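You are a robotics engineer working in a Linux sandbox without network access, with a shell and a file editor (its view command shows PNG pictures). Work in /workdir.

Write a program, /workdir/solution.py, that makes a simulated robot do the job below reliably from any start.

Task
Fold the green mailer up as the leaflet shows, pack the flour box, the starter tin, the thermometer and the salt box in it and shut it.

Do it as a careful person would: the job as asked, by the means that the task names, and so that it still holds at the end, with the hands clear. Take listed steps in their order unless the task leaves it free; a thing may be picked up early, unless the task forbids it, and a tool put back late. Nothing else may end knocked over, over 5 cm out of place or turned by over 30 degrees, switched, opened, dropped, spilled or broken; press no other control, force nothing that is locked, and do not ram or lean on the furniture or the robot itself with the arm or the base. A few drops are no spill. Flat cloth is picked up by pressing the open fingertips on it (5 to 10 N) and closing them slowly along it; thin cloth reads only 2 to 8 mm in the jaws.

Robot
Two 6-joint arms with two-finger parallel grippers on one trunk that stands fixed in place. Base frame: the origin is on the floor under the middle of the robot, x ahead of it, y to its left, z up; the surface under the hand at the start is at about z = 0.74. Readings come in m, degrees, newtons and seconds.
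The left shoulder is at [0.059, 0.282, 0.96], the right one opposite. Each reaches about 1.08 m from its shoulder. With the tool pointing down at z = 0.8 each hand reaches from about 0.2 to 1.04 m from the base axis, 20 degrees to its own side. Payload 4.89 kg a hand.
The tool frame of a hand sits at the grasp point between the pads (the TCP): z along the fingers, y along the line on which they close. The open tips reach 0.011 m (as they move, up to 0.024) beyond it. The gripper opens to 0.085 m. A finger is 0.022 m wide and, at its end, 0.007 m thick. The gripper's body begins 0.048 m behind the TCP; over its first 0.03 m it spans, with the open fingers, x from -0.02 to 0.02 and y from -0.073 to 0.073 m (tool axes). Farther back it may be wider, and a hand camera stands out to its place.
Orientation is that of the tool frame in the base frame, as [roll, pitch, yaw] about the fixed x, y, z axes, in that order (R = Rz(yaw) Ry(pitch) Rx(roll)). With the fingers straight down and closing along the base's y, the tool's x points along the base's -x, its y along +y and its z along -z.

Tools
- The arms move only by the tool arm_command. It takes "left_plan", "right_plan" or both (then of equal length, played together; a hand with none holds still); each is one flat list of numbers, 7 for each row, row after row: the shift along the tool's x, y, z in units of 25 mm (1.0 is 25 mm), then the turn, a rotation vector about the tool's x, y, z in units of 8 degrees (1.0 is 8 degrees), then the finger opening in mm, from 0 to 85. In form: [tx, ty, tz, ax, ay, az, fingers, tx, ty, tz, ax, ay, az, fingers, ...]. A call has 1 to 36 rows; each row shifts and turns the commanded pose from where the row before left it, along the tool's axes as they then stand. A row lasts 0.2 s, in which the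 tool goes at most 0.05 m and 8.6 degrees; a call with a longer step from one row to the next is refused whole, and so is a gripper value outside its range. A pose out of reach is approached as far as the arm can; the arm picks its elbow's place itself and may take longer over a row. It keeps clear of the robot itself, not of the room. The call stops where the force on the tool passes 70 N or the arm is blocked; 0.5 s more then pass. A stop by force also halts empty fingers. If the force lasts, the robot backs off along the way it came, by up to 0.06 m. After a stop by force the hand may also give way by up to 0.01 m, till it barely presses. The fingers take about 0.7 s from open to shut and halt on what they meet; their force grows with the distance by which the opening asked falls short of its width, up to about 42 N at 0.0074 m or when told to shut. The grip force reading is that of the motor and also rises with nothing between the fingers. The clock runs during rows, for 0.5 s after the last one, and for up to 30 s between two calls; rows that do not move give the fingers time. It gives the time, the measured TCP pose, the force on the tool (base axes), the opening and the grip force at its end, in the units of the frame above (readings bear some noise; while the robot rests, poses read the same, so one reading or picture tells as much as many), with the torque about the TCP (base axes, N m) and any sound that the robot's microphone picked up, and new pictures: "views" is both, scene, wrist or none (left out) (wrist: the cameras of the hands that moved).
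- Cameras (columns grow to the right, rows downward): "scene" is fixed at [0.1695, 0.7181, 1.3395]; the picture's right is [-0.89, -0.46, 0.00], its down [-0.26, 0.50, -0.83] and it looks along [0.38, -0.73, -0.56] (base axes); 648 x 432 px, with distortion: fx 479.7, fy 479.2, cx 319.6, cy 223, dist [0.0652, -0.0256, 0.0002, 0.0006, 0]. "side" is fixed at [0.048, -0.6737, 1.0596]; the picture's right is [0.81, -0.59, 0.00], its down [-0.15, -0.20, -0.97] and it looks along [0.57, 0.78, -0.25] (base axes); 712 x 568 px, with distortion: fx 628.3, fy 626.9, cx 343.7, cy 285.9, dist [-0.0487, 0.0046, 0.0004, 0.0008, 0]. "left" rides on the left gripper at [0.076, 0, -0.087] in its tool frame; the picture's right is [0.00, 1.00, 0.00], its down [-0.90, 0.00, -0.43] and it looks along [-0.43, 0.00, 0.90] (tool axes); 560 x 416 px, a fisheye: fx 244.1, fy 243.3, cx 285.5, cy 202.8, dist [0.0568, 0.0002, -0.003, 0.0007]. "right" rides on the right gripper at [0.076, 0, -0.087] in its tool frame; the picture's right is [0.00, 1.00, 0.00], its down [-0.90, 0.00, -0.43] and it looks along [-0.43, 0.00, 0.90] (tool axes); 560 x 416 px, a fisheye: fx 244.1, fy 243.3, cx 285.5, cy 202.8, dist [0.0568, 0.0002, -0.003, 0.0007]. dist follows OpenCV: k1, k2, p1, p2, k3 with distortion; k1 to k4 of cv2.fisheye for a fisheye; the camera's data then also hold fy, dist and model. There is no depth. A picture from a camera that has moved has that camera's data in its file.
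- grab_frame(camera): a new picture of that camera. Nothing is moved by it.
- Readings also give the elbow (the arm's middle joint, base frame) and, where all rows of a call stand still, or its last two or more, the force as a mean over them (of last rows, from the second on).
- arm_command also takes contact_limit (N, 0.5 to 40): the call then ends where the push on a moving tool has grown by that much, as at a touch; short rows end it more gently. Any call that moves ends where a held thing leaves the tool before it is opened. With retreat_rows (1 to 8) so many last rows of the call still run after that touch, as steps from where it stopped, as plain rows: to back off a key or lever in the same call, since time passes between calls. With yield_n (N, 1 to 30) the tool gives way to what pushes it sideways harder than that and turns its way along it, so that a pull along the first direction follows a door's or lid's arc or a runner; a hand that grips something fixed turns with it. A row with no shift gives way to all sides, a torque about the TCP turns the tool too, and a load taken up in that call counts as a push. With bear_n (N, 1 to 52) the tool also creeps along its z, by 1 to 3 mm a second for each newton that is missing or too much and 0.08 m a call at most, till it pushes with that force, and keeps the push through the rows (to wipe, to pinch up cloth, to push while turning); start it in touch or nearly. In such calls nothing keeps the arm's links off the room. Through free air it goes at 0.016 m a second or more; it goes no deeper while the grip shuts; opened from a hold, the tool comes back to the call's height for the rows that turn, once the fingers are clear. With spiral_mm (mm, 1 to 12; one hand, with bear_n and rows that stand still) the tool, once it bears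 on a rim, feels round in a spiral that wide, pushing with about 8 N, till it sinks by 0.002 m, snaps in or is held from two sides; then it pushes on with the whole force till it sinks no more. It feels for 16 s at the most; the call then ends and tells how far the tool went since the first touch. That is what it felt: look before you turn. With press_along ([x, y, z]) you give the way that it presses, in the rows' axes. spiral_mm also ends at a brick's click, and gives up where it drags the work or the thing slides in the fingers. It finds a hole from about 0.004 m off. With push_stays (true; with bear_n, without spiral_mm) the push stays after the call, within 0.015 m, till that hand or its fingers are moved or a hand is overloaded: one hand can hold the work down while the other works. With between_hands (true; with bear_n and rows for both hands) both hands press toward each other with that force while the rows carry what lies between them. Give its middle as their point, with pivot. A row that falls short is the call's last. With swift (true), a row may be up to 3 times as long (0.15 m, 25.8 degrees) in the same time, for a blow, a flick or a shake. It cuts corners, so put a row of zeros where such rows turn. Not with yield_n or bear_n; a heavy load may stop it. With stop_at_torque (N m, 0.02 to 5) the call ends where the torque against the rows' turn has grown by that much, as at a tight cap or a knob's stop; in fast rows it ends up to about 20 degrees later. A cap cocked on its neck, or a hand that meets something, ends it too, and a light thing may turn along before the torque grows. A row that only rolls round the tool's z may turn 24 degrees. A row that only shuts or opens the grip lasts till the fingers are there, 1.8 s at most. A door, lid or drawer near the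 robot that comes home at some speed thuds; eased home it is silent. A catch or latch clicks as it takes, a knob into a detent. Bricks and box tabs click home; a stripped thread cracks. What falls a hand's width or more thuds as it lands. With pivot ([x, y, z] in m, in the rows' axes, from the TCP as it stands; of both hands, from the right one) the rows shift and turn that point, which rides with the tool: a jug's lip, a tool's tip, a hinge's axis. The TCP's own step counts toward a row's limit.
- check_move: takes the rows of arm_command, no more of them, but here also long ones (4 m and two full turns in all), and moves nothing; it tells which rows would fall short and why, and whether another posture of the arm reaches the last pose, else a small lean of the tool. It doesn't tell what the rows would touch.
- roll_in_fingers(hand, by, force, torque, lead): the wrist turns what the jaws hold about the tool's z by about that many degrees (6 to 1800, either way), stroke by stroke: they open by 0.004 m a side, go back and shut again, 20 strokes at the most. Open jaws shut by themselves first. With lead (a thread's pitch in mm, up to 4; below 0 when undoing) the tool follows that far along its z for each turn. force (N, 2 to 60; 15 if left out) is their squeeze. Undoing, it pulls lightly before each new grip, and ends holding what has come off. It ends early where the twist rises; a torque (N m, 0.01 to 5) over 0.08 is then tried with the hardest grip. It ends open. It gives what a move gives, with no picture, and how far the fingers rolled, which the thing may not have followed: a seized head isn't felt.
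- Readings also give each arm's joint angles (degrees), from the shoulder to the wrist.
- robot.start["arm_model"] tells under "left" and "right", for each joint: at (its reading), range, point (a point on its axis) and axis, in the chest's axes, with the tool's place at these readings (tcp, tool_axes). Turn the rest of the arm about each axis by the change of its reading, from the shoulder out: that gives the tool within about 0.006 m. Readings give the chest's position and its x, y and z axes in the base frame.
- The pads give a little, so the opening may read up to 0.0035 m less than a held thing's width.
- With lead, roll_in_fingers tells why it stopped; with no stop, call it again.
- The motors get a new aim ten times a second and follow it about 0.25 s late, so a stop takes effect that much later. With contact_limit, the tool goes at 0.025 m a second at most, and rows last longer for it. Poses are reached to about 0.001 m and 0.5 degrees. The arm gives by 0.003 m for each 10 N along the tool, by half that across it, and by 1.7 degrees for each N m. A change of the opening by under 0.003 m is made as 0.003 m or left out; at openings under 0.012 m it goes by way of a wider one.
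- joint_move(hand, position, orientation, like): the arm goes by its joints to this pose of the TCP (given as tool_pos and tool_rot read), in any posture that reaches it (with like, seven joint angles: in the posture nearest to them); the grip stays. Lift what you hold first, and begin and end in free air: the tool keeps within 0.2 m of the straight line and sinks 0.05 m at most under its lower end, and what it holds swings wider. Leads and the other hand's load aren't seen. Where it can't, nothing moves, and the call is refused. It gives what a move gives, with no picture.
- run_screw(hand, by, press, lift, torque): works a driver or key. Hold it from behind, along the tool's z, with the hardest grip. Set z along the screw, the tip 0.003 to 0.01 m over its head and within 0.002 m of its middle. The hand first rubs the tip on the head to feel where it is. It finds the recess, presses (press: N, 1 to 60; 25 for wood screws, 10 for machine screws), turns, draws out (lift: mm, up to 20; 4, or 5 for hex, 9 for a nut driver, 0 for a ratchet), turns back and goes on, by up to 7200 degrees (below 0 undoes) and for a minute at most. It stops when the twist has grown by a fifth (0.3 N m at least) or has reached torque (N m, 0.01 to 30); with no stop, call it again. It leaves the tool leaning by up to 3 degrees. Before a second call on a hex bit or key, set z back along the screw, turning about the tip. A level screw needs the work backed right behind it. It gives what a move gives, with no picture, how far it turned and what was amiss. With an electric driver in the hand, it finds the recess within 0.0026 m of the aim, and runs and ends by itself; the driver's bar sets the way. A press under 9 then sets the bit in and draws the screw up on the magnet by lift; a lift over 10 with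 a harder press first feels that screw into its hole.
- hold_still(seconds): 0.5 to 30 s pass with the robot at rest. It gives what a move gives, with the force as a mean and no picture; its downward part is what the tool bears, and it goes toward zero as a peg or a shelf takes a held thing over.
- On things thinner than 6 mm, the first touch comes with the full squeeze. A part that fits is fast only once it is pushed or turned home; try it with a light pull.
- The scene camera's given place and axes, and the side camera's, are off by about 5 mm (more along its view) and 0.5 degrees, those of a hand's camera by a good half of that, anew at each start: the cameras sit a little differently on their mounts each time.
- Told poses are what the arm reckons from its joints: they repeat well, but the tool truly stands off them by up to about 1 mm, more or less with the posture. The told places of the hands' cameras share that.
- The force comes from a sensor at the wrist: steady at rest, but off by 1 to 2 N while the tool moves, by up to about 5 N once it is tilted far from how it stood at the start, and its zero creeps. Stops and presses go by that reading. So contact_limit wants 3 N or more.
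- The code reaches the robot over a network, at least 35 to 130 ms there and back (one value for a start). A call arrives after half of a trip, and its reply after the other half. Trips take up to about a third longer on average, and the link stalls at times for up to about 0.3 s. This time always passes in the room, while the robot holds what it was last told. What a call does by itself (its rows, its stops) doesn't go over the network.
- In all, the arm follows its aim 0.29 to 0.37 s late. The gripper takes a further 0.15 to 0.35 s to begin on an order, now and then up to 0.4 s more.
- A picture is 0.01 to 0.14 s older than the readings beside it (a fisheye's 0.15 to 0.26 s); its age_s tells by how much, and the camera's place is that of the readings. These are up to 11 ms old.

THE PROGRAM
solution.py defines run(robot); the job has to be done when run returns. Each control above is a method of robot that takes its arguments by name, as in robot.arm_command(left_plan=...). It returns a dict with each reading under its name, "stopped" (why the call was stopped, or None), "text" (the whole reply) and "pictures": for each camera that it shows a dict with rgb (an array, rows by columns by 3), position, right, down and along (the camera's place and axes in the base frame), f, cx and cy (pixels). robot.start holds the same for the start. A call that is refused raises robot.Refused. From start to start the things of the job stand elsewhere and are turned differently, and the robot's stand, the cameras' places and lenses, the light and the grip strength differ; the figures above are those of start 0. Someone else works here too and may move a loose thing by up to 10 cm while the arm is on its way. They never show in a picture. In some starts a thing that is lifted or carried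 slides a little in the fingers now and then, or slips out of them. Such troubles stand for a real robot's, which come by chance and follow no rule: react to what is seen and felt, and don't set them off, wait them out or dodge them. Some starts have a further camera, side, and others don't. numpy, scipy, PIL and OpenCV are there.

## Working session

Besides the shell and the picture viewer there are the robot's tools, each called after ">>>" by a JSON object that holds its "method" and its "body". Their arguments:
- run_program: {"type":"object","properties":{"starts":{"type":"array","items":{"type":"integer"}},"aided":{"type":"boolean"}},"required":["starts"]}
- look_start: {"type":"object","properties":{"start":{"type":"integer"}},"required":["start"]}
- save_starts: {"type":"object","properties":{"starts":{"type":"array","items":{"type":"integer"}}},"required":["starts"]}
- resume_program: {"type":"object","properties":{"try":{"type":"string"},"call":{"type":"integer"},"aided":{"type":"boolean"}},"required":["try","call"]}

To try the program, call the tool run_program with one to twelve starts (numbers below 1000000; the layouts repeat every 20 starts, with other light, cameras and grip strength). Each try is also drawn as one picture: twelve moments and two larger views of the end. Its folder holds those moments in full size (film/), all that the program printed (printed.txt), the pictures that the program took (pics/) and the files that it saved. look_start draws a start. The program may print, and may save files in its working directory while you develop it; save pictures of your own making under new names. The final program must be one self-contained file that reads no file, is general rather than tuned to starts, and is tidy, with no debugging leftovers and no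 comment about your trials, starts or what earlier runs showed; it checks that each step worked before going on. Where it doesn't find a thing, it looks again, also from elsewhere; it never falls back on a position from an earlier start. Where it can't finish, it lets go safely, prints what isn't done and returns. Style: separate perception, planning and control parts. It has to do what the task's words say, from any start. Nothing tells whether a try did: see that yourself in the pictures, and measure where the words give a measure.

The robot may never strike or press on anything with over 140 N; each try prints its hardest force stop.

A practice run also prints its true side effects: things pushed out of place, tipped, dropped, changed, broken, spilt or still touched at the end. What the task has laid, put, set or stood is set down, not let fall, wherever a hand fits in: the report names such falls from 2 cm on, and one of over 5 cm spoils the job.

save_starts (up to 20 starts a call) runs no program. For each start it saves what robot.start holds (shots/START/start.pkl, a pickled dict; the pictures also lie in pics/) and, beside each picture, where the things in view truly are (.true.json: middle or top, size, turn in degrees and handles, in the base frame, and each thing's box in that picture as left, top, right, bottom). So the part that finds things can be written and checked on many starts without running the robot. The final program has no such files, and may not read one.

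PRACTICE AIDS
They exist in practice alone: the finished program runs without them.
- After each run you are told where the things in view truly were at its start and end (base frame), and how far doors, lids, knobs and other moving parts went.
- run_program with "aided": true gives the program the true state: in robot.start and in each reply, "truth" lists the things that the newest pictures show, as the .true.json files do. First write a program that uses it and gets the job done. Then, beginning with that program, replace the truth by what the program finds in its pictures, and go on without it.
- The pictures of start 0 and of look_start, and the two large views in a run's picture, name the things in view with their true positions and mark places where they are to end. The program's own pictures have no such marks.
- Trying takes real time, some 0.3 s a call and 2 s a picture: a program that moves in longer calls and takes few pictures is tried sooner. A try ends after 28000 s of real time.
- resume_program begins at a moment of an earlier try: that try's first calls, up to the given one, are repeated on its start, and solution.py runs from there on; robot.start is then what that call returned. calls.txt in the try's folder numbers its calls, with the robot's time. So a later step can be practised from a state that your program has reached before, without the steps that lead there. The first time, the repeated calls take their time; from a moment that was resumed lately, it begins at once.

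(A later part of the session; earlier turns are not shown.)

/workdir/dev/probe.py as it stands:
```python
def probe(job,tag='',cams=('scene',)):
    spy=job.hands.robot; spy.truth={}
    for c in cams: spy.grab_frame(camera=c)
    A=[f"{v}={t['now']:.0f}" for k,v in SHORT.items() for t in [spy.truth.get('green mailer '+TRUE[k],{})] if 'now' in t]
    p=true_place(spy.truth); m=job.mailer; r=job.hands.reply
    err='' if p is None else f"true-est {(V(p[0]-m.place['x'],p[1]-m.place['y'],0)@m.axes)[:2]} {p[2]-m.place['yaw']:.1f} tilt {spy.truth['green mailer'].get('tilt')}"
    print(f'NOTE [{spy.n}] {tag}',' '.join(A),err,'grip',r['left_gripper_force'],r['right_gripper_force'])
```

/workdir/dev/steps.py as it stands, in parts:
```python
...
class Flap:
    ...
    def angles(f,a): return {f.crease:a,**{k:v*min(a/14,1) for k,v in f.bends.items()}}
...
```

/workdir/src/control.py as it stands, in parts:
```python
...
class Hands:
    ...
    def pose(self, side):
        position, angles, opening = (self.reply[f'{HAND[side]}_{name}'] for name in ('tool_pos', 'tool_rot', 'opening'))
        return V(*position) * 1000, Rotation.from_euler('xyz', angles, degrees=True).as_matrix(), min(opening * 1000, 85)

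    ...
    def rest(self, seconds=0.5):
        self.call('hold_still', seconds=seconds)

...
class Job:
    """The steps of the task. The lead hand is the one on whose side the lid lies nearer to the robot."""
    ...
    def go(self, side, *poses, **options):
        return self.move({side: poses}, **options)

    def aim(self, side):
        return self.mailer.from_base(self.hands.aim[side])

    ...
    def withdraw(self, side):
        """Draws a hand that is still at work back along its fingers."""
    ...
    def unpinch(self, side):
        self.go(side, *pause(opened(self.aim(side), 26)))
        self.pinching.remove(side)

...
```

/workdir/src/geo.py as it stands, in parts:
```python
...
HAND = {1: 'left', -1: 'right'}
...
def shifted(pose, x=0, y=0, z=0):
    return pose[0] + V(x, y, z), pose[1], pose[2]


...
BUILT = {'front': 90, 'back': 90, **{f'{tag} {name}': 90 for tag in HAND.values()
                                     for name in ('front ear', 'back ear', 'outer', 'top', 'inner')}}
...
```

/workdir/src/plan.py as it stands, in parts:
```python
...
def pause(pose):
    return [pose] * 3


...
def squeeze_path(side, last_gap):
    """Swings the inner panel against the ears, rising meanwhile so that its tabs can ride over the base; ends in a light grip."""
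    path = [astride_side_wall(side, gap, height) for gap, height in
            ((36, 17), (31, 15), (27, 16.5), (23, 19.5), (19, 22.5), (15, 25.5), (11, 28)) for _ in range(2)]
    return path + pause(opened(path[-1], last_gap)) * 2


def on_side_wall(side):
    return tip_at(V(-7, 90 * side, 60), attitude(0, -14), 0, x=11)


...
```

```bash
cd /workdir && cat src/plan.py
```

```text
# ---------------------------------------------------------------- planning (all poses in the mailer's frame)

# A fold: the poses that bend the crease, the seconds for which it is held so that it sets, and the way out.
Stroke = namedtuple('Stroke', 'push dwell leave')
STIFFNESS = 2.3
EDGE_GIVE = 4.8
PACKING_LEAN = -14


def pause(pose):
    return [pose] * 3


def in_rows(starts, paths, step):
    """Cuts the hands' paths into equally many rows, none longer than `step` or 8 degrees."""
    rows, now = {side: [] for side in paths}, dict(starts)
    for i in range(max(map(len, paths.values()))):
        goals = {side: path[min(i, len(path) - 1)] for side, path in paths.items()}
        count = int(max(max(separation(now[side], goal) / (step, 8)) for side, goal in goals.items()) + 0.999) or 1
        for side, (q, Q, gap) in goals.items():
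            p, R, _ = now[side]
            rows[side] += [(p + (q - p) * share, R @ turn(*(rotation_vector(R.T @ Q) * share)), gap)
                           for share in np.arange(1, count + 1) / count]
        now.update(goals)
    return rows


def look_pose(side, yaw, lean=15):
    """Beside and above the mailer; further forward for the hand that the mailer's turn takes away from the robot."""
    return V(30 if side * yaw > -15 else -60, side * 215, 250), attitude(0, lean), 20


def overhead_pose(side):
    """The camera turned inward and looking straight down."""
    return V(20, side * 130, 200), attitude(90 * side, 0, 25 * side), 85


def search_poses(side):
    """Over the table on this side of the mailer, tilted forward and back in turn, so that the fingers hide different parts."""
    return [(V(x, side * y, 260), attitude(0, lean), 85) for x, y, lean in
            ((50, 290, 20), (130, 250, -15), (50, 380, 20), (130, 370, -15), (-70, 330, 20), (40, 300, -15), (50, 460, 20))]


def beside(side, pose):
    """A place in front of the mailer or on the hand's own side, clear of it however it is folded, turned as for this pose."""
    (x, y, z), R, gap = pose
    if x > -90 and side * y < 235:
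        x, y = np.clip(x, -40, 100), side * 235
    return V(x, y, max(z, 190)), R, gap


def clearance(pose, mailer):
    """How near a hand in this pose comes to the mailer's edges."""
    edges = (mailer.carry(BORDER[0], np.c_[BORDER[1], np.zeros(len(BORDER[1]))]) - mailer.origin) @ mailer.axes
    return cKDTree(edges).query(hand_points(pose))[0].min()


def crowding(spot):
    """By how much a thing at this spot is too near the built mailer and its standing lid for a hand to take it."""
    return np.interp(spot[0], [-140, 20, 90, 170], [150, 215, 215, 150]) - abs(spot[1])


def handier_place(mailer, things, wanted=()):
    """The (x, y, yaw) in the base frame, in easy reach of both arms, to which the mailer can slide past these things.

    It leaves room there for the folding, or for a hand to take the wanted things. None if it lies well enough.
    """
    now = V(*(mailer.place[key] for key in ('x', 'y', 'yaw')))
    flat_parts = BORDER[1][BORDER[0] == 0] if wanted else BORDER[1]
    footprint, working_room = cKDTree(flat_parts[flat_parts[:, 0] < 113]), cKDTree(flat_parts)

    def spots(points, x, y, yaw):
        return (np.reshape(points, (-1, 3))[:, :2] - (x, y)) @ turn(0, 0, yaw)[:2, :2]

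    def cost(place):
        passed = np.vstack([spots(things, *step) for step in np.linspace(now, place, 4)[1:]])
        least = min([48, *footprint.query(passed)[0], *working_room.query(spots(things, *place))[0]])
        crowded = sum(max(0, crowding(spot) + 20) for spot in spots(wanted, *place))
        return np.sum(np.abs((place - (600, 0, 0)) / (60, 70, 13)) ** 3) + ((48 - least) / 6) ** 2 + (crowded / 3) ** 2

    places = [V(now[0] + x, now[1] + y, now[2] * share)
              for x in range(-45, 106, 15) for y in range(-180, 181, 20) for share in np.linspace(0, 1, 7)]
    best = min(places, key=cost)
    return best if cost(best) < cost(now) - 1.2 else None


def base_hold():
    return tip_at(V(12, 0, CARD), attitude(0, 22), 85, x=-11)


def back_hold(side):
    return tip_at(V(90, 30 * side, CARD), attitude(-90 * side, 25, 10 * side), 0, x=11, y=7 * side)


def flap_hold(side):
    return tip_at(V(0, side * 185, CARD), attitude(-90 * side, 0, 30 * side), 76, x=11)


def rim_hold(side):
    return tip_at(V(-17, side * 95.5, 60.2), attitude(-90 * side, 0, 20 * side), 43, x=-3.5)


def wall_grip(side, gap, roll=0):
    """The jaws round the front wall, with the mailer rolled about its bottom edge on that hand's side."""
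    p, R, _ = tip_at(V(-54.3, 35 * side, 34), attitude(-90 * side, 0, 32 * side), 0)
    rolled, edge = turn(-side * roll, 0, 0), V(0, 94 * side, 0)
    return edge + rolled @ (p - edge), rolled @ R, gap


def high_grip(side, gap):
    """The jaws round the top of the front wall, clear of the packed things and of a folded wing."""
    return opened(tip_at(V(-54.3, 26 * side, 44), attitude(-90 * side, 0, 12 * side), 0), gap)


def at_front_edge(side, near, far, lean=0):
    """Both fingertips facing the front wall's free edge, each at (distance inside that edge, height over the table)."""
    dx, dz = np.subtract(near, far)
    spread = V(dx, side * np.sqrt(57 ** 2 - dx ** 2 - dz ** 2), dz)
    R = turn(*np.degrees(np.cross((0, side, 0), spread / 57))) @ attitude(0, -lean)
    return tip_at(V(far[0] - 112.5, -side * 28.5, far[1]) + spread / 2, R, 50, x=-11)


def edge_push(side, depth):
    return at_front_edge(side, (depth, -0.3), (depth - 5, 1))


def scoop_path(side, depth):
    """One finger drags the flat front wall's edge up, the other gets in lower and lifts the wall to 75 degrees."""
    def under(angle):
        x, _, z = on_panel('front', {'front': angle}, (-112.5, 0, 0))
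        lean, trailing = np.interp(z, [8, 28], [0, 30]), np.interp(z, [18, 32], [1, 0])
        slope = max(angle, 90 - lean)
        tip = (V(x + 112.5 + depth - EDGE_GIVE, z) + np.interp(z, [25, 60], [6.5, 12]) * V(cos(slope), -sin(slope))
               + np.interp(angle + lean, [50, 90], [EDGE_GIVE, 0]) * V(cos(angle), -sin(angle)))
        return at_front_edge(side, tip + trailing * V(-5, 7.5), tip, lean)

    handover = [at_front_edge(side, (depth + near, 9), (depth + far, 1.5)) for near, far in ((0.5, -5), (-2, 0.35), (-4.5, 0.35))]
    lift = [under(angle) for angle in (*np.linspace(8, 43, 14)[1:], *range(47, 76, 4))]
    back = under(45)
    return handover, lift, [under(65), under(55), back, shifted(back, -15, 0, 10), shifted(back, -25, 40 * side, 90)]


def off_table(pose):
    return backed(pose, max(0, 3 - hand_points(pose)[:, 2].min()) / -pose[1][2, 2])


def base_stroke(side, front):
    """Stands the base up by its creased front wall, which creases the back wall while that is held down."""
    def push(a, bend=5):
        spot = np.interp(a, [0, 30], [-100, -68]), -20 * side
        return off_table(behind('front', {'base': a, 'front': front + bend}, spot, attitude(0, -35, 10 * side)))

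    start = shifted(push(0, -8), -10)
    return Stroke([shifted(start, z=100), *pause(shifted(start, z=20)), *pause(start), *(push(a) for a in range(0, 93, 4))], 3,
                  [*(push(a) for a in range(84, 29, -6)), shifted(push(30), -30, 40 * side, 40)])


def base_down(side):
    """Tips the blank from its back wall on to its base again, drawing it a little away from the leaflet."""
    path = [tip_at(on_panel('base', {'base': a}, (5, 30 * side, CARD + 1)) - (np.interp(a, [25, 50], [10, 0]), 0, 0),
                   back_hold(side)[1], 0) for a in range(72, -1, -6)]
    return [shifted(path[0], 25, 0, 15), *path, *pause(path[-1]), shifted(path[-1], z=60)]


def back_stroke(side, angle):
    """Pushes the lid up and over from behind, slides down it to the back wall and folds that far over."""
    def push(a, distance):
        R = attitude(-90 * side, np.interp(a, [70, 110, 125, 150], [0, 20, 15, 5]), side * np.interp(a, [70, 115], [50, 12]))
        bend = np.interp(distance, [58, 200], [0, 9]) * np.clip((a - angle) / 40, 0, 1)
        panels = 'back' if distance < 58 else ['lid', 'tuck', f'{HAND[side]} wing']
        spot = 54.3 + distance, side * np.interp(a, [80, 115], [56, 0])
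        return behind(panels, {'back': a, 'lid': bend}, spot, R, extra=1.5 * (distance < 100))

    start, end = push(angle - 12, 198), push(124, 48)[0]
    way_in = [shifted(start, -60, 130 * side, 100), *pause(shifted(start, 0, 80 * side))]
    over = [push(a, 198) for a in np.arange(angle - 12, 116, 6)]
    slide = [push(np.interp(distance, [48, 198], [128, 116]), distance) for distance in range(183, 47, -15)]
    way_out = [(end + V(x, y * side, z), attitude(-90 * side, lean_x, lean_y * side), 0)
               for x, y, z, lean_x, lean_y in ((45, 0, 15, 25, 40), (75, 70, 30, 25, 45), (75, 160, 60, 0, 30))]
    return Stroke([*way_in, *over, *slide, *(push(a, 48) for a in range(132, 169, 3))], 12,
                  [*(push(a, 48) for a in range(164, 123, -8)), *way_out])


def front_stroke(side, angle):
    def push(a):
        R = attitude(0, np.interp(a, [20, 90, 150], [-35, -25, -15]), side * np.interp(a, [30, 110], [20, 10]))
        return off_table(behind('front', {'front': a}, (-100.3, -20 * side), R, extra=1.5 * (a > 100)))

    start = shifted(push(angle - 8), -10)
    over = [push(a) for a in (*np.arange(angle - 8, 130, 6), *range(132, 169, 3))]
    return Stroke([shifted(start, 0, 90 * side, 100), *pause(shifted(start, z=20)), *pause(start), *over], 14,
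                  [*(push(a) for a in range(162, 69, -10)), shifted(push(72), -20, 20 * side, 40), shifted(push(72), -20, 80 * side, 90)])


def ear_stroke(side, wall):
    """Sweeps the ear of the front or back wall from its outside round to the inside of the mailer."""
    name, way = f'{HAND[side]} {wall} ear', 1 if wall == 'back' else -1

    def push(a):
        angles = {'front': 90, 'back': np.interp(a, [30, 130], [92, 80]), name: a}
        lean_x = np.interp(a, [-40, 0, 100], [10, 0, -12] if wall == 'back' else [-20, -10, 0])
        R = attitude(0, lean_x, side * (48 if wall == 'back' else 25))
        return behind(name, angles, (way * 80, side * np.interp(a, [30, 100], [128, 124])), R)

    start = push(-65)
    way_in = [shifted(start, 15 * way, 90 * side, 110), shifted(start, 15 * way, 70 * side, 15), shifted(start, 15 * way)]
    return Stroke([*way_in, *(push(a) for a in range(-65, 156, 10))], 2,
                  [*(push(a) for a in range(143, 70, -12)), backed(shifted(push(71), 0, 5 * side), 100)])


def upright_stroke(side, angle):
    """Nudges a back wall that leans outward upright again, by way of the lid."""
    def push(a):
        return behind(['lid', f'{HAND[side]} wing'], {'back': a}, (150, 95 * side), attitude(0, 10, 45 * side))

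    start = push(angle - 12)
    return Stroke([shifted(start, 0, 120 * side, 40), shifted(start, 0, 80 * side), start,
                   *(push(a) for a in np.linspace(angle - 6, 98, 9))], 1, [*pause(start), shifted(start, 0, 110 * side, 10)])


def under_side_flap(side):
    pose = tip_at(V(-8, 192 * side, 31), attitude(0, -8, 60 * side), 0)
    return [shifted(pose, 0, 40 * side, 100), shifted(pose, 0, 60 * side), pose]


def astride_side_wall(side, gap, height, lean=0):
    """The tip of one finger just outside the side wall at this height, and the other finger over or inside the wall."""
    tip = V(-8, side * np.interp(gap, [10, 18], [95.5, 96.5]), height)
    return tip_at(tip, attitude(0, -8, side * lean), gap, y=side * gap / 2)


def side_wall_path(side):
    """Raises the flat side flap and rolls its inner panel over the ears."""
    tag = HAND[side]

    def push(a, b, c, distance, lean, gap):
        angles = {f'{tag} outer': a, f'{tag} top': b, f'{tag} inner': c}
        return behind(f'{tag} inner', angles, (-8, side * (158.7 + distance)), attitude(0, -8, side * lean), gap, -side)

    rise = [push(a, 7, 7, 40, np.interp(a, [35, 85], [60, 0]), np.interp(a, [60, 85], [0, 42])) for a in range(20, 91, 5)]
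    roll = [push(91, b, 12, np.interp(b, [20, 78], [42, 36]), 0, 42) for b in range(14, 79, 8)]
    return rise + pause(rise[-1]) + roll + [astride_side_wall(side, 42, 58)]


def top_strip_stroke(side, outer):
    """Raises a side wall that has sprung open, and presses the narrow strip at its top flat."""
    name = f'{HAND[side]} outer'

    def over(y, z, lean):
        return tip_at(V(-8, side * y, z), attitude(0, -8, side * lean), 0)

    rise = [behind(name, {name: a}, (-8, side * 143), attitude(0, -8, side * np.interp(a, [35, 85], [60, 35])), 0, -side)
            for a in np.arange(90, max(outer - 15, 19), -5)[::-1]]
    press = [over(*spot) for spot in (*[(101, 64, 35)] * 3, (97, 65, 33), (92, 65, 30), (89, 62, 15), (87, 57, 5), (87, 53, 0))]
    return Stroke([*pause(backed(rise[0], 60)), *rise, *press], 2, [over(88, 64, 0), over(105, 68, 20), over(165, 60, 35)])


def sprung_wall_path(side):
    """Stands a side wall that has sprung open up again with one finger, while the other goes over it."""
    end = astride_side_wall(side, 42, 46, 35)
    return [*pause(shifted(end, y=85 * side)), shifted(end, y=40 * side), *pause(end), astride_side_wall(side, 42, 40, 20)]


def squeeze_path(side, last_gap):
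    """Swings the inner panel against the ears, rising meanwhile so that its tabs can ride over the base; ends in a light grip."""
    path = [astride_side_wall(side, gap, height) for gap, height in
            ((36, 17), (31, 15), (27, 16.5), (23, 19.5), (19, 22.5), (15, 25.5), (11, 28)) for _ in range(2)]
    return path + pause(opened(path[-1], last_gap)) * 2


def on_side_wall(side):
    return tip_at(V(-7, 90 * side, 60), attitude(0, -14), 0, x=11)


def wing_stroke(side):
    name = f'{HAND[side]} wing'

    def push(a):
        angles = {**BUILT, 'lid': 9 * cos(a) * np.clip(a / 15, 0, 1), name: a}
        return behind(name, angles, (164.5, side * 121.5), attitude(0, np.interp(a, [0, 100], [0, -12]), 48 * side))

    start = push(-15)
    way_in = [shifted(start, 10, 90 * side, 70), shifted(start, 10, 50 * side), start]
    return Stroke([*way_in, *(push(a) for a in range(-10, 161, 10))], 18,
                  [*(push(a) for a in range(151, 66, -12)), backed(shifted(push(67), 0, 5 * side), 80)])


def pick_pose(item, centre, yaw, lean):
    """The open jaws across the item, their tips a little above the table."""
    return opened(tip_at(V(*centre[:2], 6), turn(0, 0, yaw) @ attitude(0, lean), item.width), item.width + 22)


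def finger_room(item, centre, yaw):
    """The places, level with the item's top, through which the open fingers come down."""
    grid = [(x, side * (item.width / 2 + y), 0) for side in HAND for x in range(-15, 16, 5) for y in range(12, 33, 4)]
    return V(*centre[:2], item.height) + np.array(grid) @ turn(0, 0, yaw).T


def place_pose(item):
    R = turn(item.side * item.tilt, 0, 0) @ attitude(0, PACKING_LEAN)
    tips = V(0, item.side * item.offset, CARD + item.level + 6 + item.width / 2 * sin(item.tilt))
    return opened(tip_at(tips, R, item.width), item.width - 5)


def carry_path(side, pick, place):
    """From the table round the standing lid to the side of the mailer, low over the other things."""
    (x, y, _), R, gap = pick
    y = side * max(side * y, 260)
    return [shifted(pick, z=38), (V(x, y, 66), R, gap), (V(-10, y, 66), place[1], gap), by_wall(side, place, 66)]


def by_wall(side, place, height):
    return V(-10, side * 200, height), *place[1:]


def lid_down(side, lid, tuck):
    """Brings the lid down by its tuck flap, goes over the flap's edge and draws that up and in, which creases the flap."""
    def on_flap(a):
        angles = {**BUILT, 'lid': a, 'tuck': max(tuck, np.clip(a / 5, 0, 3))}
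        spot = 217.5 + np.interp(a, [64, 86], [30, 46]), 8 * side
        return behind('tuck', angles, spot, attitude(0, np.interp(a, [10, 50], [15, 0])), 30)

    def at_edge(x, z, lean):
        return backed(tip_at(V(x, 8 * side, z), attitude(0, lean), 30, x=-11), -14)

    down = [on_flap(a) for a in np.arange(86, lid - 16, -6)[::-1]]
    draw = [at_edge(*spot) for spot in ((-88, 32, 0), (-84, 44, 0), (-77, 57, 0), (-67, 70, -3), (-56, 80, -6), (-40, 84, -14))]
    way_in = [shifted(down[0], 15, 150 * side, 10), shifted(down[0], 15, 0, 10)]
    way_out = [shifted(draw[-1], x, 0, z) for x, z in ((-25, 5), (-50, 30), (-50, 75))]
    return way_in + down, pause(draw[0]) + draw[1:] + pause(draw[-1]) + way_out


def tuck_path(side, lid, tuck):
    """Curls the creased tuck flap under with a fingertip and drags it down inside the front wall."""
    def on_flap(a, b, give):
        spot = on_panel('tuck', {**BUILT, 'lid': a, 'tuck': b}, (217.5 + 28, 8 * side, give))
        return tip_at(spot, attitude(0, np.interp(a + b, [120, 160, 180], [-35, -25, -18])), 30, x=-11)

    curl = [on_flap(lid + 2, b, np.interp(b, [tuck, 113], [0, 5])) for b in np.linspace(tuck, 113, 8)]
    drag = [on_flap(a, np.interp(a, [62, 71], [113, 108]), 5) for a in np.linspace(lid + 2, 71, 7)]
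    return [shifted(curl[0], -10, 0, 45), shifted(curl[0], -5, 0, 20), *curl, *pause(curl[-1]), *drag, *pause(drag[-1]),
            shifted(drag[-1], -14), shifted(drag[-1], -20, 0, 55)]


def on_lid(side):
    return tip_at(V(-36, 8 * side, 61.2), attitude(0, -10), 30, x=11)
```

```bash
cd /workdir && cat lg; ls runs | tail -15; ./lg 078_start556 | grep -n -i -E "side_wall|latch|click|LOOK" | head -60
```

```text
#!/bin/bash
# ./lg RUN [from to]: summary, or the verbose lines between two call numbers
f=$(ls -d runs/$1*)/log.txt
if [ -z "$2" ]; then grep -E '^(LOOK|FAILED|Stopped|The mailer|   sight|NOTE)|heard|^DO' $f | grep -v '^DO.*\(crease\|raise\|slide\)' | cut -c1-${W:-210}
else python3 - $f $2 $3 <<'P'
import sys,re
n=0
for l in open(sys.argv[1]):
    if 'STATE' in l: continue
    m=re.match(r'\s*(?:\w+ )?\[(\d+)\]',l)
    if m: n=int(m[1])
    if int(sys.argv[2])<=n<=int(sys.argv[3]): print(l.rstrip()[:200].strip())
P
fi
072_start405
072_start406
072_start412
072_start414
072_start417
078_start401
078_start503
078_start528
078_start536
078_start547
078_start550
078_start556
078_start592
078_start596
078_start599
1:LOOK [4] t4 q [0.9] at 693.4 -7.3 -30.8  | 
2:LOOK [13] t16 q [0.88] at 693.4 -7.3 -30.8  | 
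11:LOOK [27] t37 q [0.98] at 693.4 -5.8 -30.9  | 
12:LOOK [45] t69 q [0.98] at 695.7 -6.3 -31.0  | F=34
13:LOOK [64] t110 q [0.95] at 693.7 -4.7 -31.6  | F=36 B=33
14:LOOK [81] t165 q [0.87] at 693.0 -4.2 -32.0  | F=36 B=99 lbe=-38 rbe=-38
15:LOOK [97] t213 q [0.79] at 699.2 -5.4 -30.6  | F=95 B=99 lfe=-38 lbe=-38 rfe=-38 rbe=-38
24:LOOK [115] t244 q [0.78] at 668.9 -46.1 -10.7  | F=90 B=95 lfe=-38 lbe=-38 rfe=-38 rbe=-38
26:LOOK [133] t290 q [0.85] at 669.4 -46.6 -10.8  | F=91 B=83 lfe=-38 lbe=-38 rfe=80 rbe=80
28:LOOK [151] t337 q [0.84] at 669.5 -46.2 -11.0  | F=91 B=82 lfe=80 lbe=80 rfe=80 rbe=80
30:LOOK [166] t365 q [0.85] at 670.6 -45.9 -11.3  | F=91 B=93 lfe=80 lbe=80 rfe=80 rbe=80
31:DO [166] roll_side_wall -1
32:   [179] ['heard: click, click'] 
33:LOOK [190] t425 q [0.8] at 671.9 -45.6 -11.8  | F=93 B=91 lfe=80 lbe=80 rfe=90 rbe=90 ro=90 rt=90 ri=90
34:DO [190] roll_side_wall 1
35:   [203] ['heard: click, click'] 
36:LOOK [214] t483 q [0.74] at 671.5 -46.7 -12.5  | F=92 B=91 lfe=90 lbe=90 lo=90 lt=90 li=90 rfe=90 rbe=90 ro=90 rt=90 ri=90
41:LOOK [238] t510 q [0.8] at 672.1 -46.6 -12.5  | F=93 B=90 lfe=90 lbe=90 lo=90 lt=90 li=90 rfe=90 rbe=90 ro=90 rt=90 ri=90
46:LOOK [261] t539 q [0.8] at 671.7 -46.8 -12.5  | F=93 B=90 lfe=90 lbe=90 lo=90 lt=90 li=90 rfe=90 rbe=90 ro=90 rt=90 ri=90
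51:LOOK [285] t567 q [0.77] at 671.5 -46.8 -12.5  | F=93 B=90 lfe=90 lbe=90 lo=90 lt=90 li=90 rfe=90 rbe=90 ro=90 rt=90 ri=90
57:LOOK [311] t597 q [0.77] at 671.3 -46.7 -12.5  | F=93 B=90 lfe=90 lbe=90 lo=90 lt=90 li=90 rfe=90 rbe=90 ro=90 rt=90 ri=90
58:LOOK [325] t622 q [0.72] at 626.0 -7.5 -0.5  | F=92 B=90 lfe=90 lbe=90 lo=90 lt=90 li=90 rfe=90 rbe=90 ro=90 rt=90 ri=90
60:LOOK [339] t669 q [0.74] at 625.7 -8.0 -1.2  | F=92 B=90 L=-3 lfe=90 lbe=90 lo=90 lt=90 li=90 rfe=90 rbe=90 ro=90 rt=90 ri=90 rw=100
62:LOOK [353] t717 q [0.77] at 624.5 -8.2 -1.9  | F=92 B=90 L=-2 lfe=90 lbe=90 lo=90 lt=90 li=90 lw=99 rfe=90 rbe=90 ro=90 rt=90 ri=90 rw=101
63:LOOK [368] t753 q [0.82] at 625.6 -8.4 -1.6  | F=91 B=90 L=48 T=56 lfe=90 lbe=90 lo=90 lt=90 li=90 lw=99 rfe=90 rbe=90 ro=90 rt=90 ri=90 rw=101
65:LOOK [383] t785 q [0.77] at 627.3 -8.6 -1.7  | F=92 B=90 L=72 T=103 lfe=90 lbe=90 lo=90 lt=90 li=90 lw=99 rfe=90 rbe=90 ro=90 rt=90 ri=90 rw=101
67:LOOK [394] t809 q [0.81] at 627.0 -8.3 -1.6  | F=90 B=90 L=90 T=90 lfe=90 lbe=90 lo=90 lt=90 li=90 lw=99 rfe=90 rbe=90 ro=90 rt=90 ri=90 rw=101
```

```bash
cd /workdir && ./lg 078_start556 168 214; echo; ./lg 078_start550 | grep -E "roll_side|heard"
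```

```text
[168] l [-52.3  48.6  55.1] F[-0.4  0.3 -0.6] g44.1
[169] l [-52.4  48.6  55. ] F[-0.7  0.6 -0.6] g2.7
[172] r [ -10.2 -251.8  143.1] F[-0.   1.2 -0.8] g0.0
[173] l [-52.7  63.1  65. ] F[ 0.3 -0.5  0. ] g2.7 r [ -10.1 -272.2   43.2] F[ 0.2  1.3 -0.7] g0.0
[174] r [  -9.6 -211.4   43.1] F[-0.4  1.  -1.3] g0.0
[175] l [-52.8  49.1  55.3] F[-0.2  1.2  0. ] g2.7
[176] r [-10.2 -74.6  81.6] F[-0.5  0.2  2.4] g42.8
[177] r [ -9.7 -74.2  45.7] F[-0.2 -0.5  3.1] g42.8
[178] r [-10.5 -90.1  50.7] F[ 1.  -3.2 -3.8] g9.7
[179] ['heard: click, click']
[179] r [ -9.6 -89.6  39.5] F[-1.1 -4.7 14.9] g9.7
[180] r [ -9.5 -90.4  39.8] F[ 0.1 -0.1  0. ] g25.6
[181] r [-23.4 -89.2 122.4] F[ 0.3 -0.4  0.3] g25.6
[182] r [ -1.8 -89.2  92.6] F[0.4 0.2 0.2] g0.0
[183] r [ -1.1 -89.3  92.7] F[ 1.   0.2 -0.1] g0.0
[184] r [-11.  -89.6 129.9] F[ 0.6  0.3 -0.7] g0.0
[185] l [-52.9  49.   55.5] F[-0.1  0.1 -0.1] g26.0
[186] l [-53.5  96.3 130.6] F[-0.8 -0.1 -1.5] g26.0
[187] l [ 30.7 216.2 251.1] F[-1.  -1.   0.6] g19.9 r [  30.7 -215.   250. ] F[-1.2 -0.5 -0.4] g19.9
LOOK [190] t425 q [0.8] at 671.9 -45.6 -11.8  | F=93 B=91 lfe=80 lbe=80 rfe=90 rbe=90 ro=90 rt=90 ri=90
DO [190] roll_side_wall 1
[191] r [-54.2 -71.2  92.8] F[-0.   0.2 -0.4] g44.1
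[192] r [-53.9 -47.8  54.7] F[-0.   0.6 -0.3] g44.1
[193] r [-53.9 -47.8  54.8] F[-0.1  0.4  0.1] g2.7
[196] l [ -9.2 254.  143.4] F[-0.1 -0.  -1.6] g0.0
[197] l [ -9.  274.3  43.9] F[-0.5  0.5 -1.2] g0.0 r [-53.9 -62.9  64.9] F[-1.2  1.9  0.9] g2.7
[198] l [ -9.4 213.7  43.8] F[-0.6  0.5 -1.4] g0.0
[199] r [-53.6 -48.7  55.1] F[-0.6  0.4  0.5] g2.7
[200] l [-9.4 76.3 82.2] F[-0.3 -0.3  2.2] g42.4
[201] l [-9.3 76.7 45.4] F[-0.9 -1.5  1.6] g42.4
[202] l [-9.8 89.7 51.5] F[-1. -5. -4.] g10.5
[203] ['heard: click, click']
[203] l [-8.7 90.  39.3] F[-2.3 -5.3 11.8] g9.2
[204] l [-9.1 89.4 39.6] F[-1.1 -0.4 -0.5] g26.0
[205] l [-22.9  90.7 123.3] F[-0.7 -0.  -0.4] g26.0
[206] l [-0.1 91.1 92.9] F[-0.7 -0.1 -0.3] g0.0
[207] l [-0.3 91.1 92.5] F[-0.9 -0.4 -0.9] g0.0
[208] l [-10.3  91.3 130.2] F[-0.7 -0.7 -1. ] g0.0
[209] r [-54.1 -48.1  55.2] F[-0.4  0.7 -0.3] g26.0
[210] r [-54.6 -95.1 130.5] F[-0.2  0.8 -1. ] g26.0
[211] l [ 31.4 216.8 250.5] F[-1.  -1.   0.4] g19.9 r [  29.8 -215.6  250.2] F[-1.1 -0.4 -0.3] g19.9
LOOK [214] t483 q [0.74] at 671.5 -46.7 -12.5  | F=92 B=91 lfe=90 lbe=90 lo=90 lt=90 li=90 rfe=90 rbe=90 ro=90 rt=90 ri=90
DO [214] pack flour box
sight flour box span (320, 300): (array([-73.6, 255.6]), 182) true None
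check: every row is in reach

DO [168] roll_side_wall -1
   [182] ['heard: click, click'] 
DO [193] roll_side_wall 1
   [207] ['heard: click, click'] 
```

```bash
cd /workdir && cat src/geo.py; cat dev/shim.py; cat dev/probe.py; cat dev/mkres.py
```

```text
"""Folds the green mailer, packs the four things in it and shuts it.

Lengths are in millimetres and angles in degrees. A pose is (TCP, rotation, opening). A side is 1 (left) or -1 (right).
The mailer's frame has its origin on the table under the middle of the base, x toward the lid and z up.
"""
import copy
import re
from collections import namedtuple
from contextlib import suppress

import cv2
import numpy as np
from scipy.spatial import cKDTree
from scipy.spatial.transform import Rotation

HAND = {1: 'left', -1: 'right'}
UP = np.array([0.0, 0.0, 1.0])
TABLE = 740.0


# ---------------------------------------------------------------- geometry

def V(*values):
    return np.array(values, float)


def unit(v):
    return np.asarray(v, float) / np.linalg.norm(v)


def sin(degrees):
    return np.sin(np.radians(degrees))


def cos(degrees):
    return np.cos(np.radians(degrees))


def turn(*vector):
    """Rotation matrix of a rotation vector in degrees."""
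    return cv2.Rodrigues(np.radians(V(*vector)))[0]


def rotation_vector(R):
    return Rotation.from_matrix(R).as_rotvec(degrees=True)


def attitude(spin=0, lean_x=0, lean_y=0):
    """Fingers down, spun about the vertical, then with the wrist leaning toward +x and +y."""
    return turn(-lean_y, lean_x, 0) @ turn(0, 0, spin) @ np.diag([-1.0, 1.0, -1.0])


def tip_length(gap):
    """How far the fingertips reach beyond the TCP at this opening."""
    return np.sqrt(57.5 ** 2 - (gap / 2 - 6) ** 2) - 33


def tip_at(point, R, gap, x=0, y=0):
    """Pose (TCP, rotation, opening) that puts the point (x, y) of the fingertips' plane at `point`."""
    return np.asarray(point, float) - R @ V(x, y, tip_length(gap)), R, gap


def shifted(pose, x=0, y=0, z=0):
    return pose[0] + V(x, y, z), pose[1], pose[2]


def backed(pose, distance):
    """The pose drawn back along the fingers."""
    return pose[0] - pose[1][:, 2] * distance, pose[1], pose[2]


def opened(pose, gap):
    return pose[0], pose[1], gap


def separation(a, b):
    """The distance and the angle between two poses."""
    return V(np.linalg.norm(b[0] - a[0]), np.linalg.norm(rotation_vector(a[1].T @ b[1])))


def outline_points(polygon, spacing):
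    polygon = np.asarray(polygon, float)
    return np.vstack([np.linspace(a, b, int(np.linalg.norm(b - a) / spacing) + 2)[:-1]
                      for a, b in zip(polygon, np.roll(polygon, -1, 0))])


def finger_parts(gap, side):
    """Surface points of one finger, of its outer link and of its inner link, in the tool frame."""
    g, z = gap / 2, tip_length(gap)
    knuckle = np.interp(gap, [0, 85], [61, 73])
    parts = [(11, 1.5, [(g, z), (g + 7, z), (g + 7, z - 6), (g + 14, z - 12), (g + 14, z - 37), (g, z - 37)]),
             (14, 4, [(g, z - 37), (g + 14, z - 30), (g + 31, z - 48), (knuckle, -62), (knuckle - 5, -80), (35, -85)]),
             (19, 4, [(g + 2, z - 42), (g + 12, z - 42), (19, -77), (7, -77)])]
    return [np.vstack([np.c_[np.full(len(p), x), side * p[:, 0], p[:, 1]] for x in (-half, 0, half)])
            for half, spacing, polygon in parts for p in [outline_points(polygon, spacing)]]


def finger_points(gap, sides=(1, -1)):
    return np.vstack([part for side in sides for part in finger_parts(gap, side)])


def body_points():
    """Surface points of the gripper's body, the wrist and the camera in the tool frame."""
    ring = np.array([(cos(a), sin(a)) for a in range(0, 360, 15)])
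    shells = [(28, -66), (38, -78)] + [(40, z) for z in range(-90, -150, -12)] + [(45, z) for z in range(-150, -300, -15)]
    camera = [(x, y, z) for x in (45, 70, 95) for y in (-22, 0, 22) for z in (-80, -100, -120)]
    plug = [(-65, y, z) for y in (-15, 15) for z in (-75, -105)]
    palm = [(x, y, -48) for x in (-20, 20) for y in (-26, 0, 26)]
    return np.vstack([np.c_[r * ring, np.full(len(ring), z)] for r, z in shells] + [camera, plug, palm])


BODY = body_points()


def hand_points(pose):
    p, R, gap = pose
    return p + np.vstack([finger_points(gap), BODY]) @ R.T


CARD = 3.0


def mailer_panels():
    """name: (parent, point of the crease, direction away from the crease, outline), as the blank lies flat."""
    def box(x0, x1, y0, y1):
        return [(x0, y0), (x1, y0), (x1, y1), (x0, y1)]
    notch = [(-112.5 + 10.7 * sin(a), 11 * cos(a)) for a in range(0, 181, 30)]
    tuck = [(217.5, 77.5)] + [(248 + 21.5 * sin(a), 56 + 21.5 * cos(a)) for a in range(0, 91, 15)]
    ear = [(58, 92), (58, 136), (62, 140), (94.5, 140), (108.5, 117), (110.2, 92)]
    wing = [(115, 82.5), (116.3, 92), (119.5, 99), (127, 108.3), (137.5, 117.6), (160, 131.3), (193.8, 131.3), (212, 82.5)]
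    panels = {
        'base': (None, (54.3, 0), (-1, 0), box(-54.3, 54.3, -94, 94)),
        'front': ('base', (-54.3, 0), (-1, 0), [(-54.3, -92), (-54.3, 92), (-112.5, 92)] + notch + [(-112.5, -92)]),
        'back': ('base', (54.3, 0), (1, 0), box(54.3, 112.5, -92, 92)),
        'lid': ('back', (112.5, 0), (1, 0), box(112.5, 217.5, -82.5, 82.5)),
        'tuck': ('lid', (217.5, 0), (1, 0), tuck + [(x, -y) for x, y in tuck[::-1]])}
    for side, tag in HAND.items():
        for name, parent, y, outline in (
                ('front ear', 'front', 92, [(-x, y) for x, y in ear]),
                ('back ear', 'back', 92, ear),
                ('wing', 'lid', 82.5, wing),
                ('outer', 'base', 94, box(-55.3, 55.3, 94, 152.7)),
                ('top', tag + ' outer', 151.2, box(-51.5, 51.5, 151.2, 158.7)),
                ('inner', tag + ' top', 158.7, [(-51, 158.7), (51, 158.7), (48.4, 214.5), (-48.4, 214.5)])):
            panels[f'{tag} {name}'] = (parent, (0, side * y), (0, side), [(a, side * b) for a, b in outline])
    return panels


PANELS = mailer_panels()
BUILT = {'front': 90, 'back': 90, **{f'{tag} {name}': 90 for tag in HAND.values()
                                     for name in ('front ear', 'back ear', 'outer', 'top', 'inner')}}

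# Each thing goes into the mailer on its `side`, `offset` from the middle and `level` above the base.
# `tilt` leans the hand away from the side wall while it sets the thing down.
Item = namedtuple('Item', 'name colour length width height round side offset level tilt')
ITEMS = (Item('flour box', 'blue', 70, 46, 17, False, 1, 33, 0, 7),
         Item('starter tin', 'white', 51, 51, 18, True, 1, 36, 17, 4),
         Item('thermometer', 'red', 48, 48, 17, False, -1, 32, 0, 7),
         Item('salt box', 'white', 55, 38, 17, False, -1, 32, 17, 0))


def panel_frames(angles):
    """For each panel, the (R, t) that takes a point of the flat blank to its place in the mailer's frame."""
    frames = {None: (np.eye(3), np.zeros(3))}
    for name, (parent, crease, away, _) in PANELS.items():
        R, t = frames[parent]
        if angles.get(name):
            fold, crease = turn(*(V(away[1], -away[0], 0) * angles[name])), V(*crease, CARD / 2)
            R, t = R @ fold, t + R @ (crease - fold @ crease)
        frames[name] = R, t
    return frames


def on_panel(name, angles, flat):
    R, t = panel_frames(angles)[name]
    return np.asarray(flat, float) @ R.T + t


def within(polygon, points):
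    """Which of the 2-D points lie inside the polygon."""
    a = np.asarray(polygon, float)
    b = np.roll(a, -1, 0)
    x, y = points[:, :1], points[:, 1:2]
    crossing = (a[:, 1] > y) != (b[:, 1] > y)
    return (crossing & (x < a[:, 0] + (y - a[:, 1]) * (b[:, 0] - a[:, 0]) / (b[:, 1] - a[:, 1] + 1e-9))).sum(1) % 2 == 1


def behind(names, angles, spot, R, gap=0, side=0, extra=0):
    """Pose in which a finger (side 0: both), aimed at this spot of the flat blank, just touches the panels' outside."""
    names = [names] if isinstance(names, str) else names
    Q, t = panel_frames(angles)[names[0]]
    pose = tip_at(Q @ V(*spot, 0) + t, R, gap, y=side * (gap / 2 + 3.5))
    fingers = finger_points(gap, (side,) if side else (1, -1))
    flat = (pose[0] + fingers @ R.T - t) @ Q
    depth = flat[np.any([within(PANELS[name][3], flat) for name in names], 0), 2]
    return pose[0] - Q[:, 2] * ((depth.max() if len(depth) else 0) - extra), R, gap


# ================= DEV SHIM
import builtins as _b, traceback as _tb
_LOG=open('log.txt','w')
def print(*a):
    _b.print(*a,file=_LOG,flush=True)
    if str(a[0]).startswith(('FAILED','Stopped','The mailer')): _b.print(*a)
np.set_printoptions(precision=1, suppress=True, linewidth=200)
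SHORT={'front':'F','back':'B','lid':'L','tuck':'T',**{f'{h} {n}':h[0]+t for h in HAND.values() for n,t in (('front ear','fe'),('back ear','be'),('outer','o'),('top','t'),('inner','i'),('wing','w'))}}
TRUE={'front':'front wall','back':'back wall','lid':'lid','tuck':'tuck flap',**{f'{h} {n}':f'{h} {t}' for h in HAND.values() for n,t in (('front ear','front ear'),('back ear','back ear'),('outer','outer wall'),('top','wall top'),('inner','inner wall'),('wing','lid wing'))}}
class Spy:
    def __init__(s,r): s.r=r; s.n=0; s.truth={}; s.start=r.start; s.Refused=r.Refused; s.t=0; s.peak=0; s.job=None
    def __getattr__(s,name):
        def f(**k):
            s.n+=1; rep=getattr(s.r,name)(**k); s.t=rep.get('time_s',s.t)
            for t in rep.get('truth') or []: s.truth[t['name']]=t
            if name=='check_move': print('   check:',rep['text'][:300])
            if name=='arm_command':
                extra=[l[:200] for l in rep['text'].split('\n') if not l.startswith(('left_','right_','chest','time_s','left joints','right joints','stopped','stops so far'))]
                why=rep['stopped']
                if extra or why: print(f'   [{s.n}]',extra or '',(why or '')[:70])
                if VERBOSE and s.job: print(f'     [{s.n}]',' '.join(f"{h[0]} {s.job.mailer.from_base((V(*rep[h+'_tool_pos'])*1000,np.eye(3),0))[0]} F{V(*rep[h+'_contact_force'])@s.job.mailer.axes} g{rep[h+'_opening']*1000:.1f}" for h in HAND.values() if h+'_plan' in k))
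            return rep
        return f
VERBOSE=1
def true_place(T):
    m=T.get('green mailer')
    if not m: return None
    piv={'front wall':(-54.3,0),'back wall':(54.3,0),'left outer wall':(0,94),'right outer wall':(0,-94)}
    P=[(V(0,0),m['centre'])]+[(V(*q),T['green mailer '+k]['pivot']) for k,q in piv.items() if 'pivot' in T.get('green mailer '+k,{})]
    a=np.array([complex(*p[0]) for p in P]); w=np.array([complex(*p[1][:2])*1000 for p in P])
    y0=np.exp(1j*np.radians(m['yaw']+90)); y0*=np.sign(y0.real); r=np.sum((w-w.mean())*np.conj(a-a.mean()))+y0*12000; r/=abs(r)
    o=(w-a*r).mean(); return V(o.real,o.imag,np.degrees(np.angle(r)))
SUPPORT=[]
_locate=locate
def locate(*a):
    q=_locate(*a); SUPPORT.append(q); return q
_look=Job.look
def look(job,*doubts):
    spy=job.hands.robot; spy.truth={}; SUPPORT.clear()
    try: _look(job,*doubts)
    finally:
        m=job.mailer; T=spy.truth; p=true_place(T)
        err='' if p is None else f"err {(V(m.place['x']-p[0],m.place['y']-p[1],0)@m.axes)[:2]} {m.place['yaw']-p[2]:.1f}"
        A=[]
        for k,v in SHORT.items():
            t=T.get('green mailer '+TRUE[k],{}).get('now'); e=m.angles[k]
            if abs(e)>2 or (t is not None and abs(t)>2): A.append(f'{v}={e:.0f}'+('' if t is None else f'/{t:.0f}'))
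        print(f"LOOK [{spy.n}] t{spy.t:.0f} q {np.round(SUPPORT,2).tolist()} at {m.place['x']:.1f} {m.place['y']:.1f} {m.place['yaw']:.1f} {err} |",' '.join(A))
        print('      STATE',spy.n,repr(dict(place={k:float(v) for k,v in m.place.items()},angles={k:round(float(v),2) for k,v in m.angles.items() if v},lead=job.lead,done=sorted(job.done),
              eyes={s:(np.round(e.error,3).tolist(),np.round(e.table_colour,1).tolist()) for s,e in job.hands.eyes.items()},aim={s:(a[0].tolist(),a[1].tolist(),float(a[2])) for s,a in job.hands.aim.items()})))
Job.look=look
def _traced(name):
    f=getattr(Job,name)
    def g(job,*a):
        spy=job.hands.robot; print(f'DO [{spy.n}] {name}',*[getattr(x,'name',x) for x in a if not callable(x) and not isinstance(x,np.ndarray) and type(x) is not tuple])
        try: return f(job,*a)
        except Failed as e: print(f'FAILED [{spy.n}] {name}: {e}'); raise
    setattr(Job,name,g)
for _n in ('crease_front','crease_back','raise_wall','slide_into_reach','slide','fold_ears','right_back_wall','roll_side_wall','fold_wing','crease_lid','tuck_in','press_lid_home','pack'): _traced(_n)
_sight=Job.sight
def sight(job,view,item,around,span):
    f=_sight(job,view,item,around,span); t=job.hands.robot.truth.get(item.name); m=job.mailer
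    print(f'   sight {item.name} span {span}:',f and (f.centre[:2],round(f.yaw)),'true',t and (((V(*t['centre'])*1000-m.origin)@m.axes),round(t['yaw']-m.place['yaw']),t['tilt']))
    return f
Job.sight=sight
RESUME=None
_run=run
_init=Job.__init__
def init(job,robot):
    robot.job=job
    if RESUME: robot.start=dict(robot.start,pictures={h:{'rgb':np.full((416,560,3),100,np.uint8)} for h in HAND.values()})
    _init(job,robot)
    if RESUME:
        R=RESUME; job.mailer.place.update(R['place']); job.mailer.angles.update(R['angles']); job.lead=R['lead']; job.done=set(R['done'])
        for s in HAND:
            job.hands.eyes[s].error[:]=R['eyes'][s][0]; job.hands.eyes[s].table_colour=V(*R['eyes'][s][1]); a=R['aim'][s]; job.hands.aim[s]=(V(*a[0]),np.array(a[1]),a[2])
        robot.n=R['call']; job.find_mailer=job.look
Job.__init__=init
def run(robot):
    try: _run(Spy(robot))
    except Exception: print('FAILED',_tb.format_exc()[-900:])
def probe(job,tag='',cams=('scene',)):
    spy=job.hands.robot; spy.truth={}
    for c in cams: spy.grab_frame(camera=c)
    A=[f"{v}={t['now']:.0f}" for k,v in SHORT.items() for t in [spy.truth.get('green mailer '+TRUE[k],{})] if 'now' in t]
    p=true_place(spy.truth); m=job.mailer; r=job.hands.reply
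    err='' if p is None else f"true-est {(V(p[0]-m.place['x'],p[1]-m.place['y'],0)@m.axes)[:2]} {p[2]-m.place['yaw']:.1f} tilt {spy.truth['green mailer'].get('tilt')}"
    print(f'NOTE [{spy.n}] {tag}',' '.join(A),err,'grip',r['left_gripper_force'],r['right_gripper_force'])
#!/usr/bin/env python3
# mkres.py RUN CALL [extra.py...] : dev build that resumes at the LOOK with this call number
import sys,glob,subprocess
run,call=sys.argv[1],int(sys.argv[2])
l=next(x for x in open(glob.glob(f'runs/{run}*')[0]+'/log.txt') if x.strip().startswith(f'STATE {call} '))
s=l.strip().split(' ',2)[2]
open('tmp/res.py','w').write(f'RESUME=dict({s},call={call})\n'+''.join(open(f).read() for f in sys.argv[3:]))
subprocess.run(['./mk','dev','tmp/res.py'])
```

```bash
cd /workdir && cat > tmp/x1.py <<'E'
def latch_side_wall(self, side):
    self.hands.clicks = 0
    for gap in (8, 7, 6):
        self.pinching.add(side)
        self.go(side, *squeeze_path(side, gap))
        flat = self.hands.pose(side)[2] < 12
        if flat:
            self.go(side, shifted(self.aim(side), z=-20), step=2)
        probe(self,'slid',('scene','left'))
        self.unpinch(side)
        if self.hands.clicks >= 2:
            break
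    self.withdraw(side)
    probe(self,'withdrawn',('scene','left'))
    top = on_side_wall(side)
    self.go(side, *pause(shifted(top, z=20)) * 2, shifted(top, z=6))
    self.go(side, shifted(top, z=-16), *pause(shifted(top, z=-16)), step=2)
    probe(self,'pressed',('scene','left'))
    self.go(side, shifted(top, z=6), step=2)
    probe(self,'released',('scene','left'))
    self.go(side, shifted(top, z=-16), *pause(shifted(top, z=-16)), step=2)
    self.hands.rest(6)
    probe(self,'pressed 6s',('scene','left'))
    self.go(side, shifted(top, z=6), step=2)
    probe(self,'released',('scene','left'))
    self.hands.rest(20)
    probe(self,'later',('scene','left'))
    self.mailer.angles.update({name: 90 for name in BUILT if name.startswith(HAND[side])})
    raise SystemError('end')
Job.latch_side_wall=latch_side_wall
E
python3 dev/mkres.py 078_start556 190 dev/probe.py tmp/x1.py; cat nt; ls runs/078_start556
```

```text
#!/bin/bash
# ./nt RUN : probe notes with the preceding move
python3 - $1 "${2:-B|[lr][fb]e|[lr][oti]}" <<'P'
import sys,glob,re
for d in sorted(glob.glob(f'runs/{sys.argv[1]}*')):
    last=''
    for l in open(d+'/log.txt'):
        l=re.sub(r'\s+',' ',l.strip())
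        if re.match(r'\[\d+\] [lr] \[',l): last=l.split(' ',1)[1]
        elif l.startswith('NOTE'): print(re.sub(r' ('+sys.argv[2]+r')=\S+| grip.*','',l[5:]),'|',last)
        elif l.startswith(('FAILED','LOOK','DO','Stopped')) or 'heard' in l or 'stopped' in l: print(l[:200])
P
calls.txt
film
film.png
log.txt
pics
printed.txt
solution.py
```

>>> {"method": "resume_program", "body": {"try": "078_start556", "call": 190, "aided": true}}

```text
start 556: the program ran to its end; ended at 511 s after 40 calls; force stops 0; side effects: starter kit front is still touched; picture: runs/079_start556/film.png
truly, at the start (base frame, m): green mailer middle [0.692, -0.006, 0.741], turned -120.0 degrees; flour box middle [0.653, 0.217, 0.748], turned -10.0 degrees; green mailer inside top [0.696, -0.008, 0.743], turned -120.0 degrees; starter tin middle [0.569, 0.33, 0.749], turned 137.0 degrees; thermometer middle [0.606, -0.296, 0.748], turned 50.0 degrees; salt box middle [0.783, -0.336, 0.748], turned -45.0 degrees; green mailer left front ear middle [0.68, 0.133, 0.741], turned to -0.0 degrees (shut 90.0, open 0.0); green mailer right inner wall middle [0.597, -0.167, 0.741], turned to 0.0 degrees (shut 90.0, open 0.0); green mailer front wall middle [0.621, 0.036, 0.741], turned to 0.0 degrees (shut 90.0, open 0.0); letter s block middle [0.587, -0.52, 0.753], turned -82.0 degrees; letter h block middle [0.652, -0.525, 0.753], turned -87.0 degrees; green mailer right wall top middle [0.614, -0.14, 0.741], turned to 0.0 degrees (shut 90.0, open 0.0); letter o block middle [0.722, -0.515, 0.753], turned -170.0 degrees; green mailer right back ear middle [0.705, -0.146, 0.741], turned to 0.0 degrees (shut 90.0, open 0.0); post cap middle [0.567, 0.404, 0.746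], turned -90.0 degrees; green mailer right lid wing middle [0.782, -0.179, 0.741], turned to 0.0 degrees (shut 90.0, open 0.0)
truly, at the end (base frame, m): green mailer middle [0.671, -0.048, 0.742], turned -102.0 degrees; flour box middle [0.653, 0.217, 0.748], turned -10.0 degrees; green mailer inside top [0.675, -0.049, 0.743], turned -102.0 degrees; starter tin middle [0.569, 0.33, 0.749], turned 137.0 degrees; thermometer middle [0.606, -0.296, 0.748], turned 50.0 degrees; salt box middle [0.783, -0.336, 0.748], turned -45.0 degrees; green mailer left wall top middle [0.69, 0.04, 0.8], turned to 81.0 degrees (shut 90.0, open 0.0); green mailer front wall middle [0.619, -0.037, 0.77], turned to 89.8 degrees (shut 90.0, open 0.0); green mailer right front ear middle [0.623, -0.13, 0.769], turned to 89.5 degrees (shut 90.0, open 0.0); green mailer left lid wing middle [0.744, 0.042, 0.853], turned to 0.1 degrees (shut 90.0, open 0.0); green mailer left inner wall middle [0.689, 0.036, 0.772], turned to 98.2 degrees (shut 90.0, open 0.0); green mailer left outer wall middle [0.691, 0.043, 0.771], turned to 89.6 degrees (shut 90.0, open 0.0); green mailer left front ear middle [0.66, 0.046, 0.769], turned to 89.5 degrees (shut 90.0, open 0.0); green mailer right wall top middle [0.653, -0.137, 0.799], turned to 93.0 degrees (shut 90.0, open 0.0); green mailer left back ear middle [0.719, 0.034, 0.769], turned to 89.5 degrees (shut 90.0, open 0.0); green mailer right inner wall middle [0.654, -0.133, 0.771], turned to 86.3 degrees (shut 90.0, open 0.0)
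truly, parts that move: green mailer left front ear turns from 90 (shut) to 0 (open) degrees: -0 at the start, -69.8 to 145.9 on the way, 89.5 at the end; green mailer right inner wall turns from 90 (shut) to 0 (open) degrees: 0 at the start, 0 to 109.4 on the way, 86.3 at the end; green mailer front wall turns from 90 (shut) to 0 (open) degrees: 0 at the start, 0 to 160 on the way, 89.8 at the end; green mailer right wall top turns from 90 (shut) to 0 (open) degrees: 0 at the start, 0 to 99.2 on the way, 93 at the end; green mailer right back ear turns from 90 (shut) to 0 (open) degrees: 0 at the start, -75 to 151.5 on the way, 89.5 at the end; green mailer right lid wing turns from 90 (shut) to 0 (open) degrees: 0 at the start, 0 to 4 on the way, 1.3 at the end; green mailer left inner wall turns from 90 (shut) to 0 (open) degrees: 0 at the start, 0 to 109.3 on the way, 98.2 at the end; green mailer left wall top turns from 90 (shut) to 0 (open) degrees: 0 at the start, -0.8 to 98.1 on the way, 81 at the end
FAILED ution.py", line 1479, in run
    stage()
    ~~~~~^^
  File "solution.py", line 1453, in build
    self.achieve(f'latch the {HAND[side]} side wall', lambda: self.mailer.angles[inner] == 90,
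    ~~~~~~~~~~~~^^^^^^^^^^^^^^^^^^^^^^^^^^^^^^^^^^^^^^^^^^^^^^^^^^^^^^^^^^^^^^^^^^^^^^^^^^^^^^
                 lambda: self.roll_side_wall(side), curls)
                 ^^^^^^^^^^^^^^^^^^^^^^^^^^^^^^^^^^^^^^^^^
  File "solution.py", line 1423, in achieve
    trouble = action()
  File "solution.py", line 1454, in <lambda>
    lambda: self.roll_side_wall(side), curls)
            ~~~~~~~~~~~~~~~~~~~^^^^^^
  File "solution.py", line 1541, in g
    try: return f(job,*a)
                ~^^^^^^^^
  File "solution.py", line 1240, in roll_side_wall
    self.latch_side_wall(side)
    ~~~~~~~~~~~~~~~~~~~~^^^^^^
  File "solution.py", line 1603, in latch_side_wall
    raise SystemError('end')
SystemError: end
```

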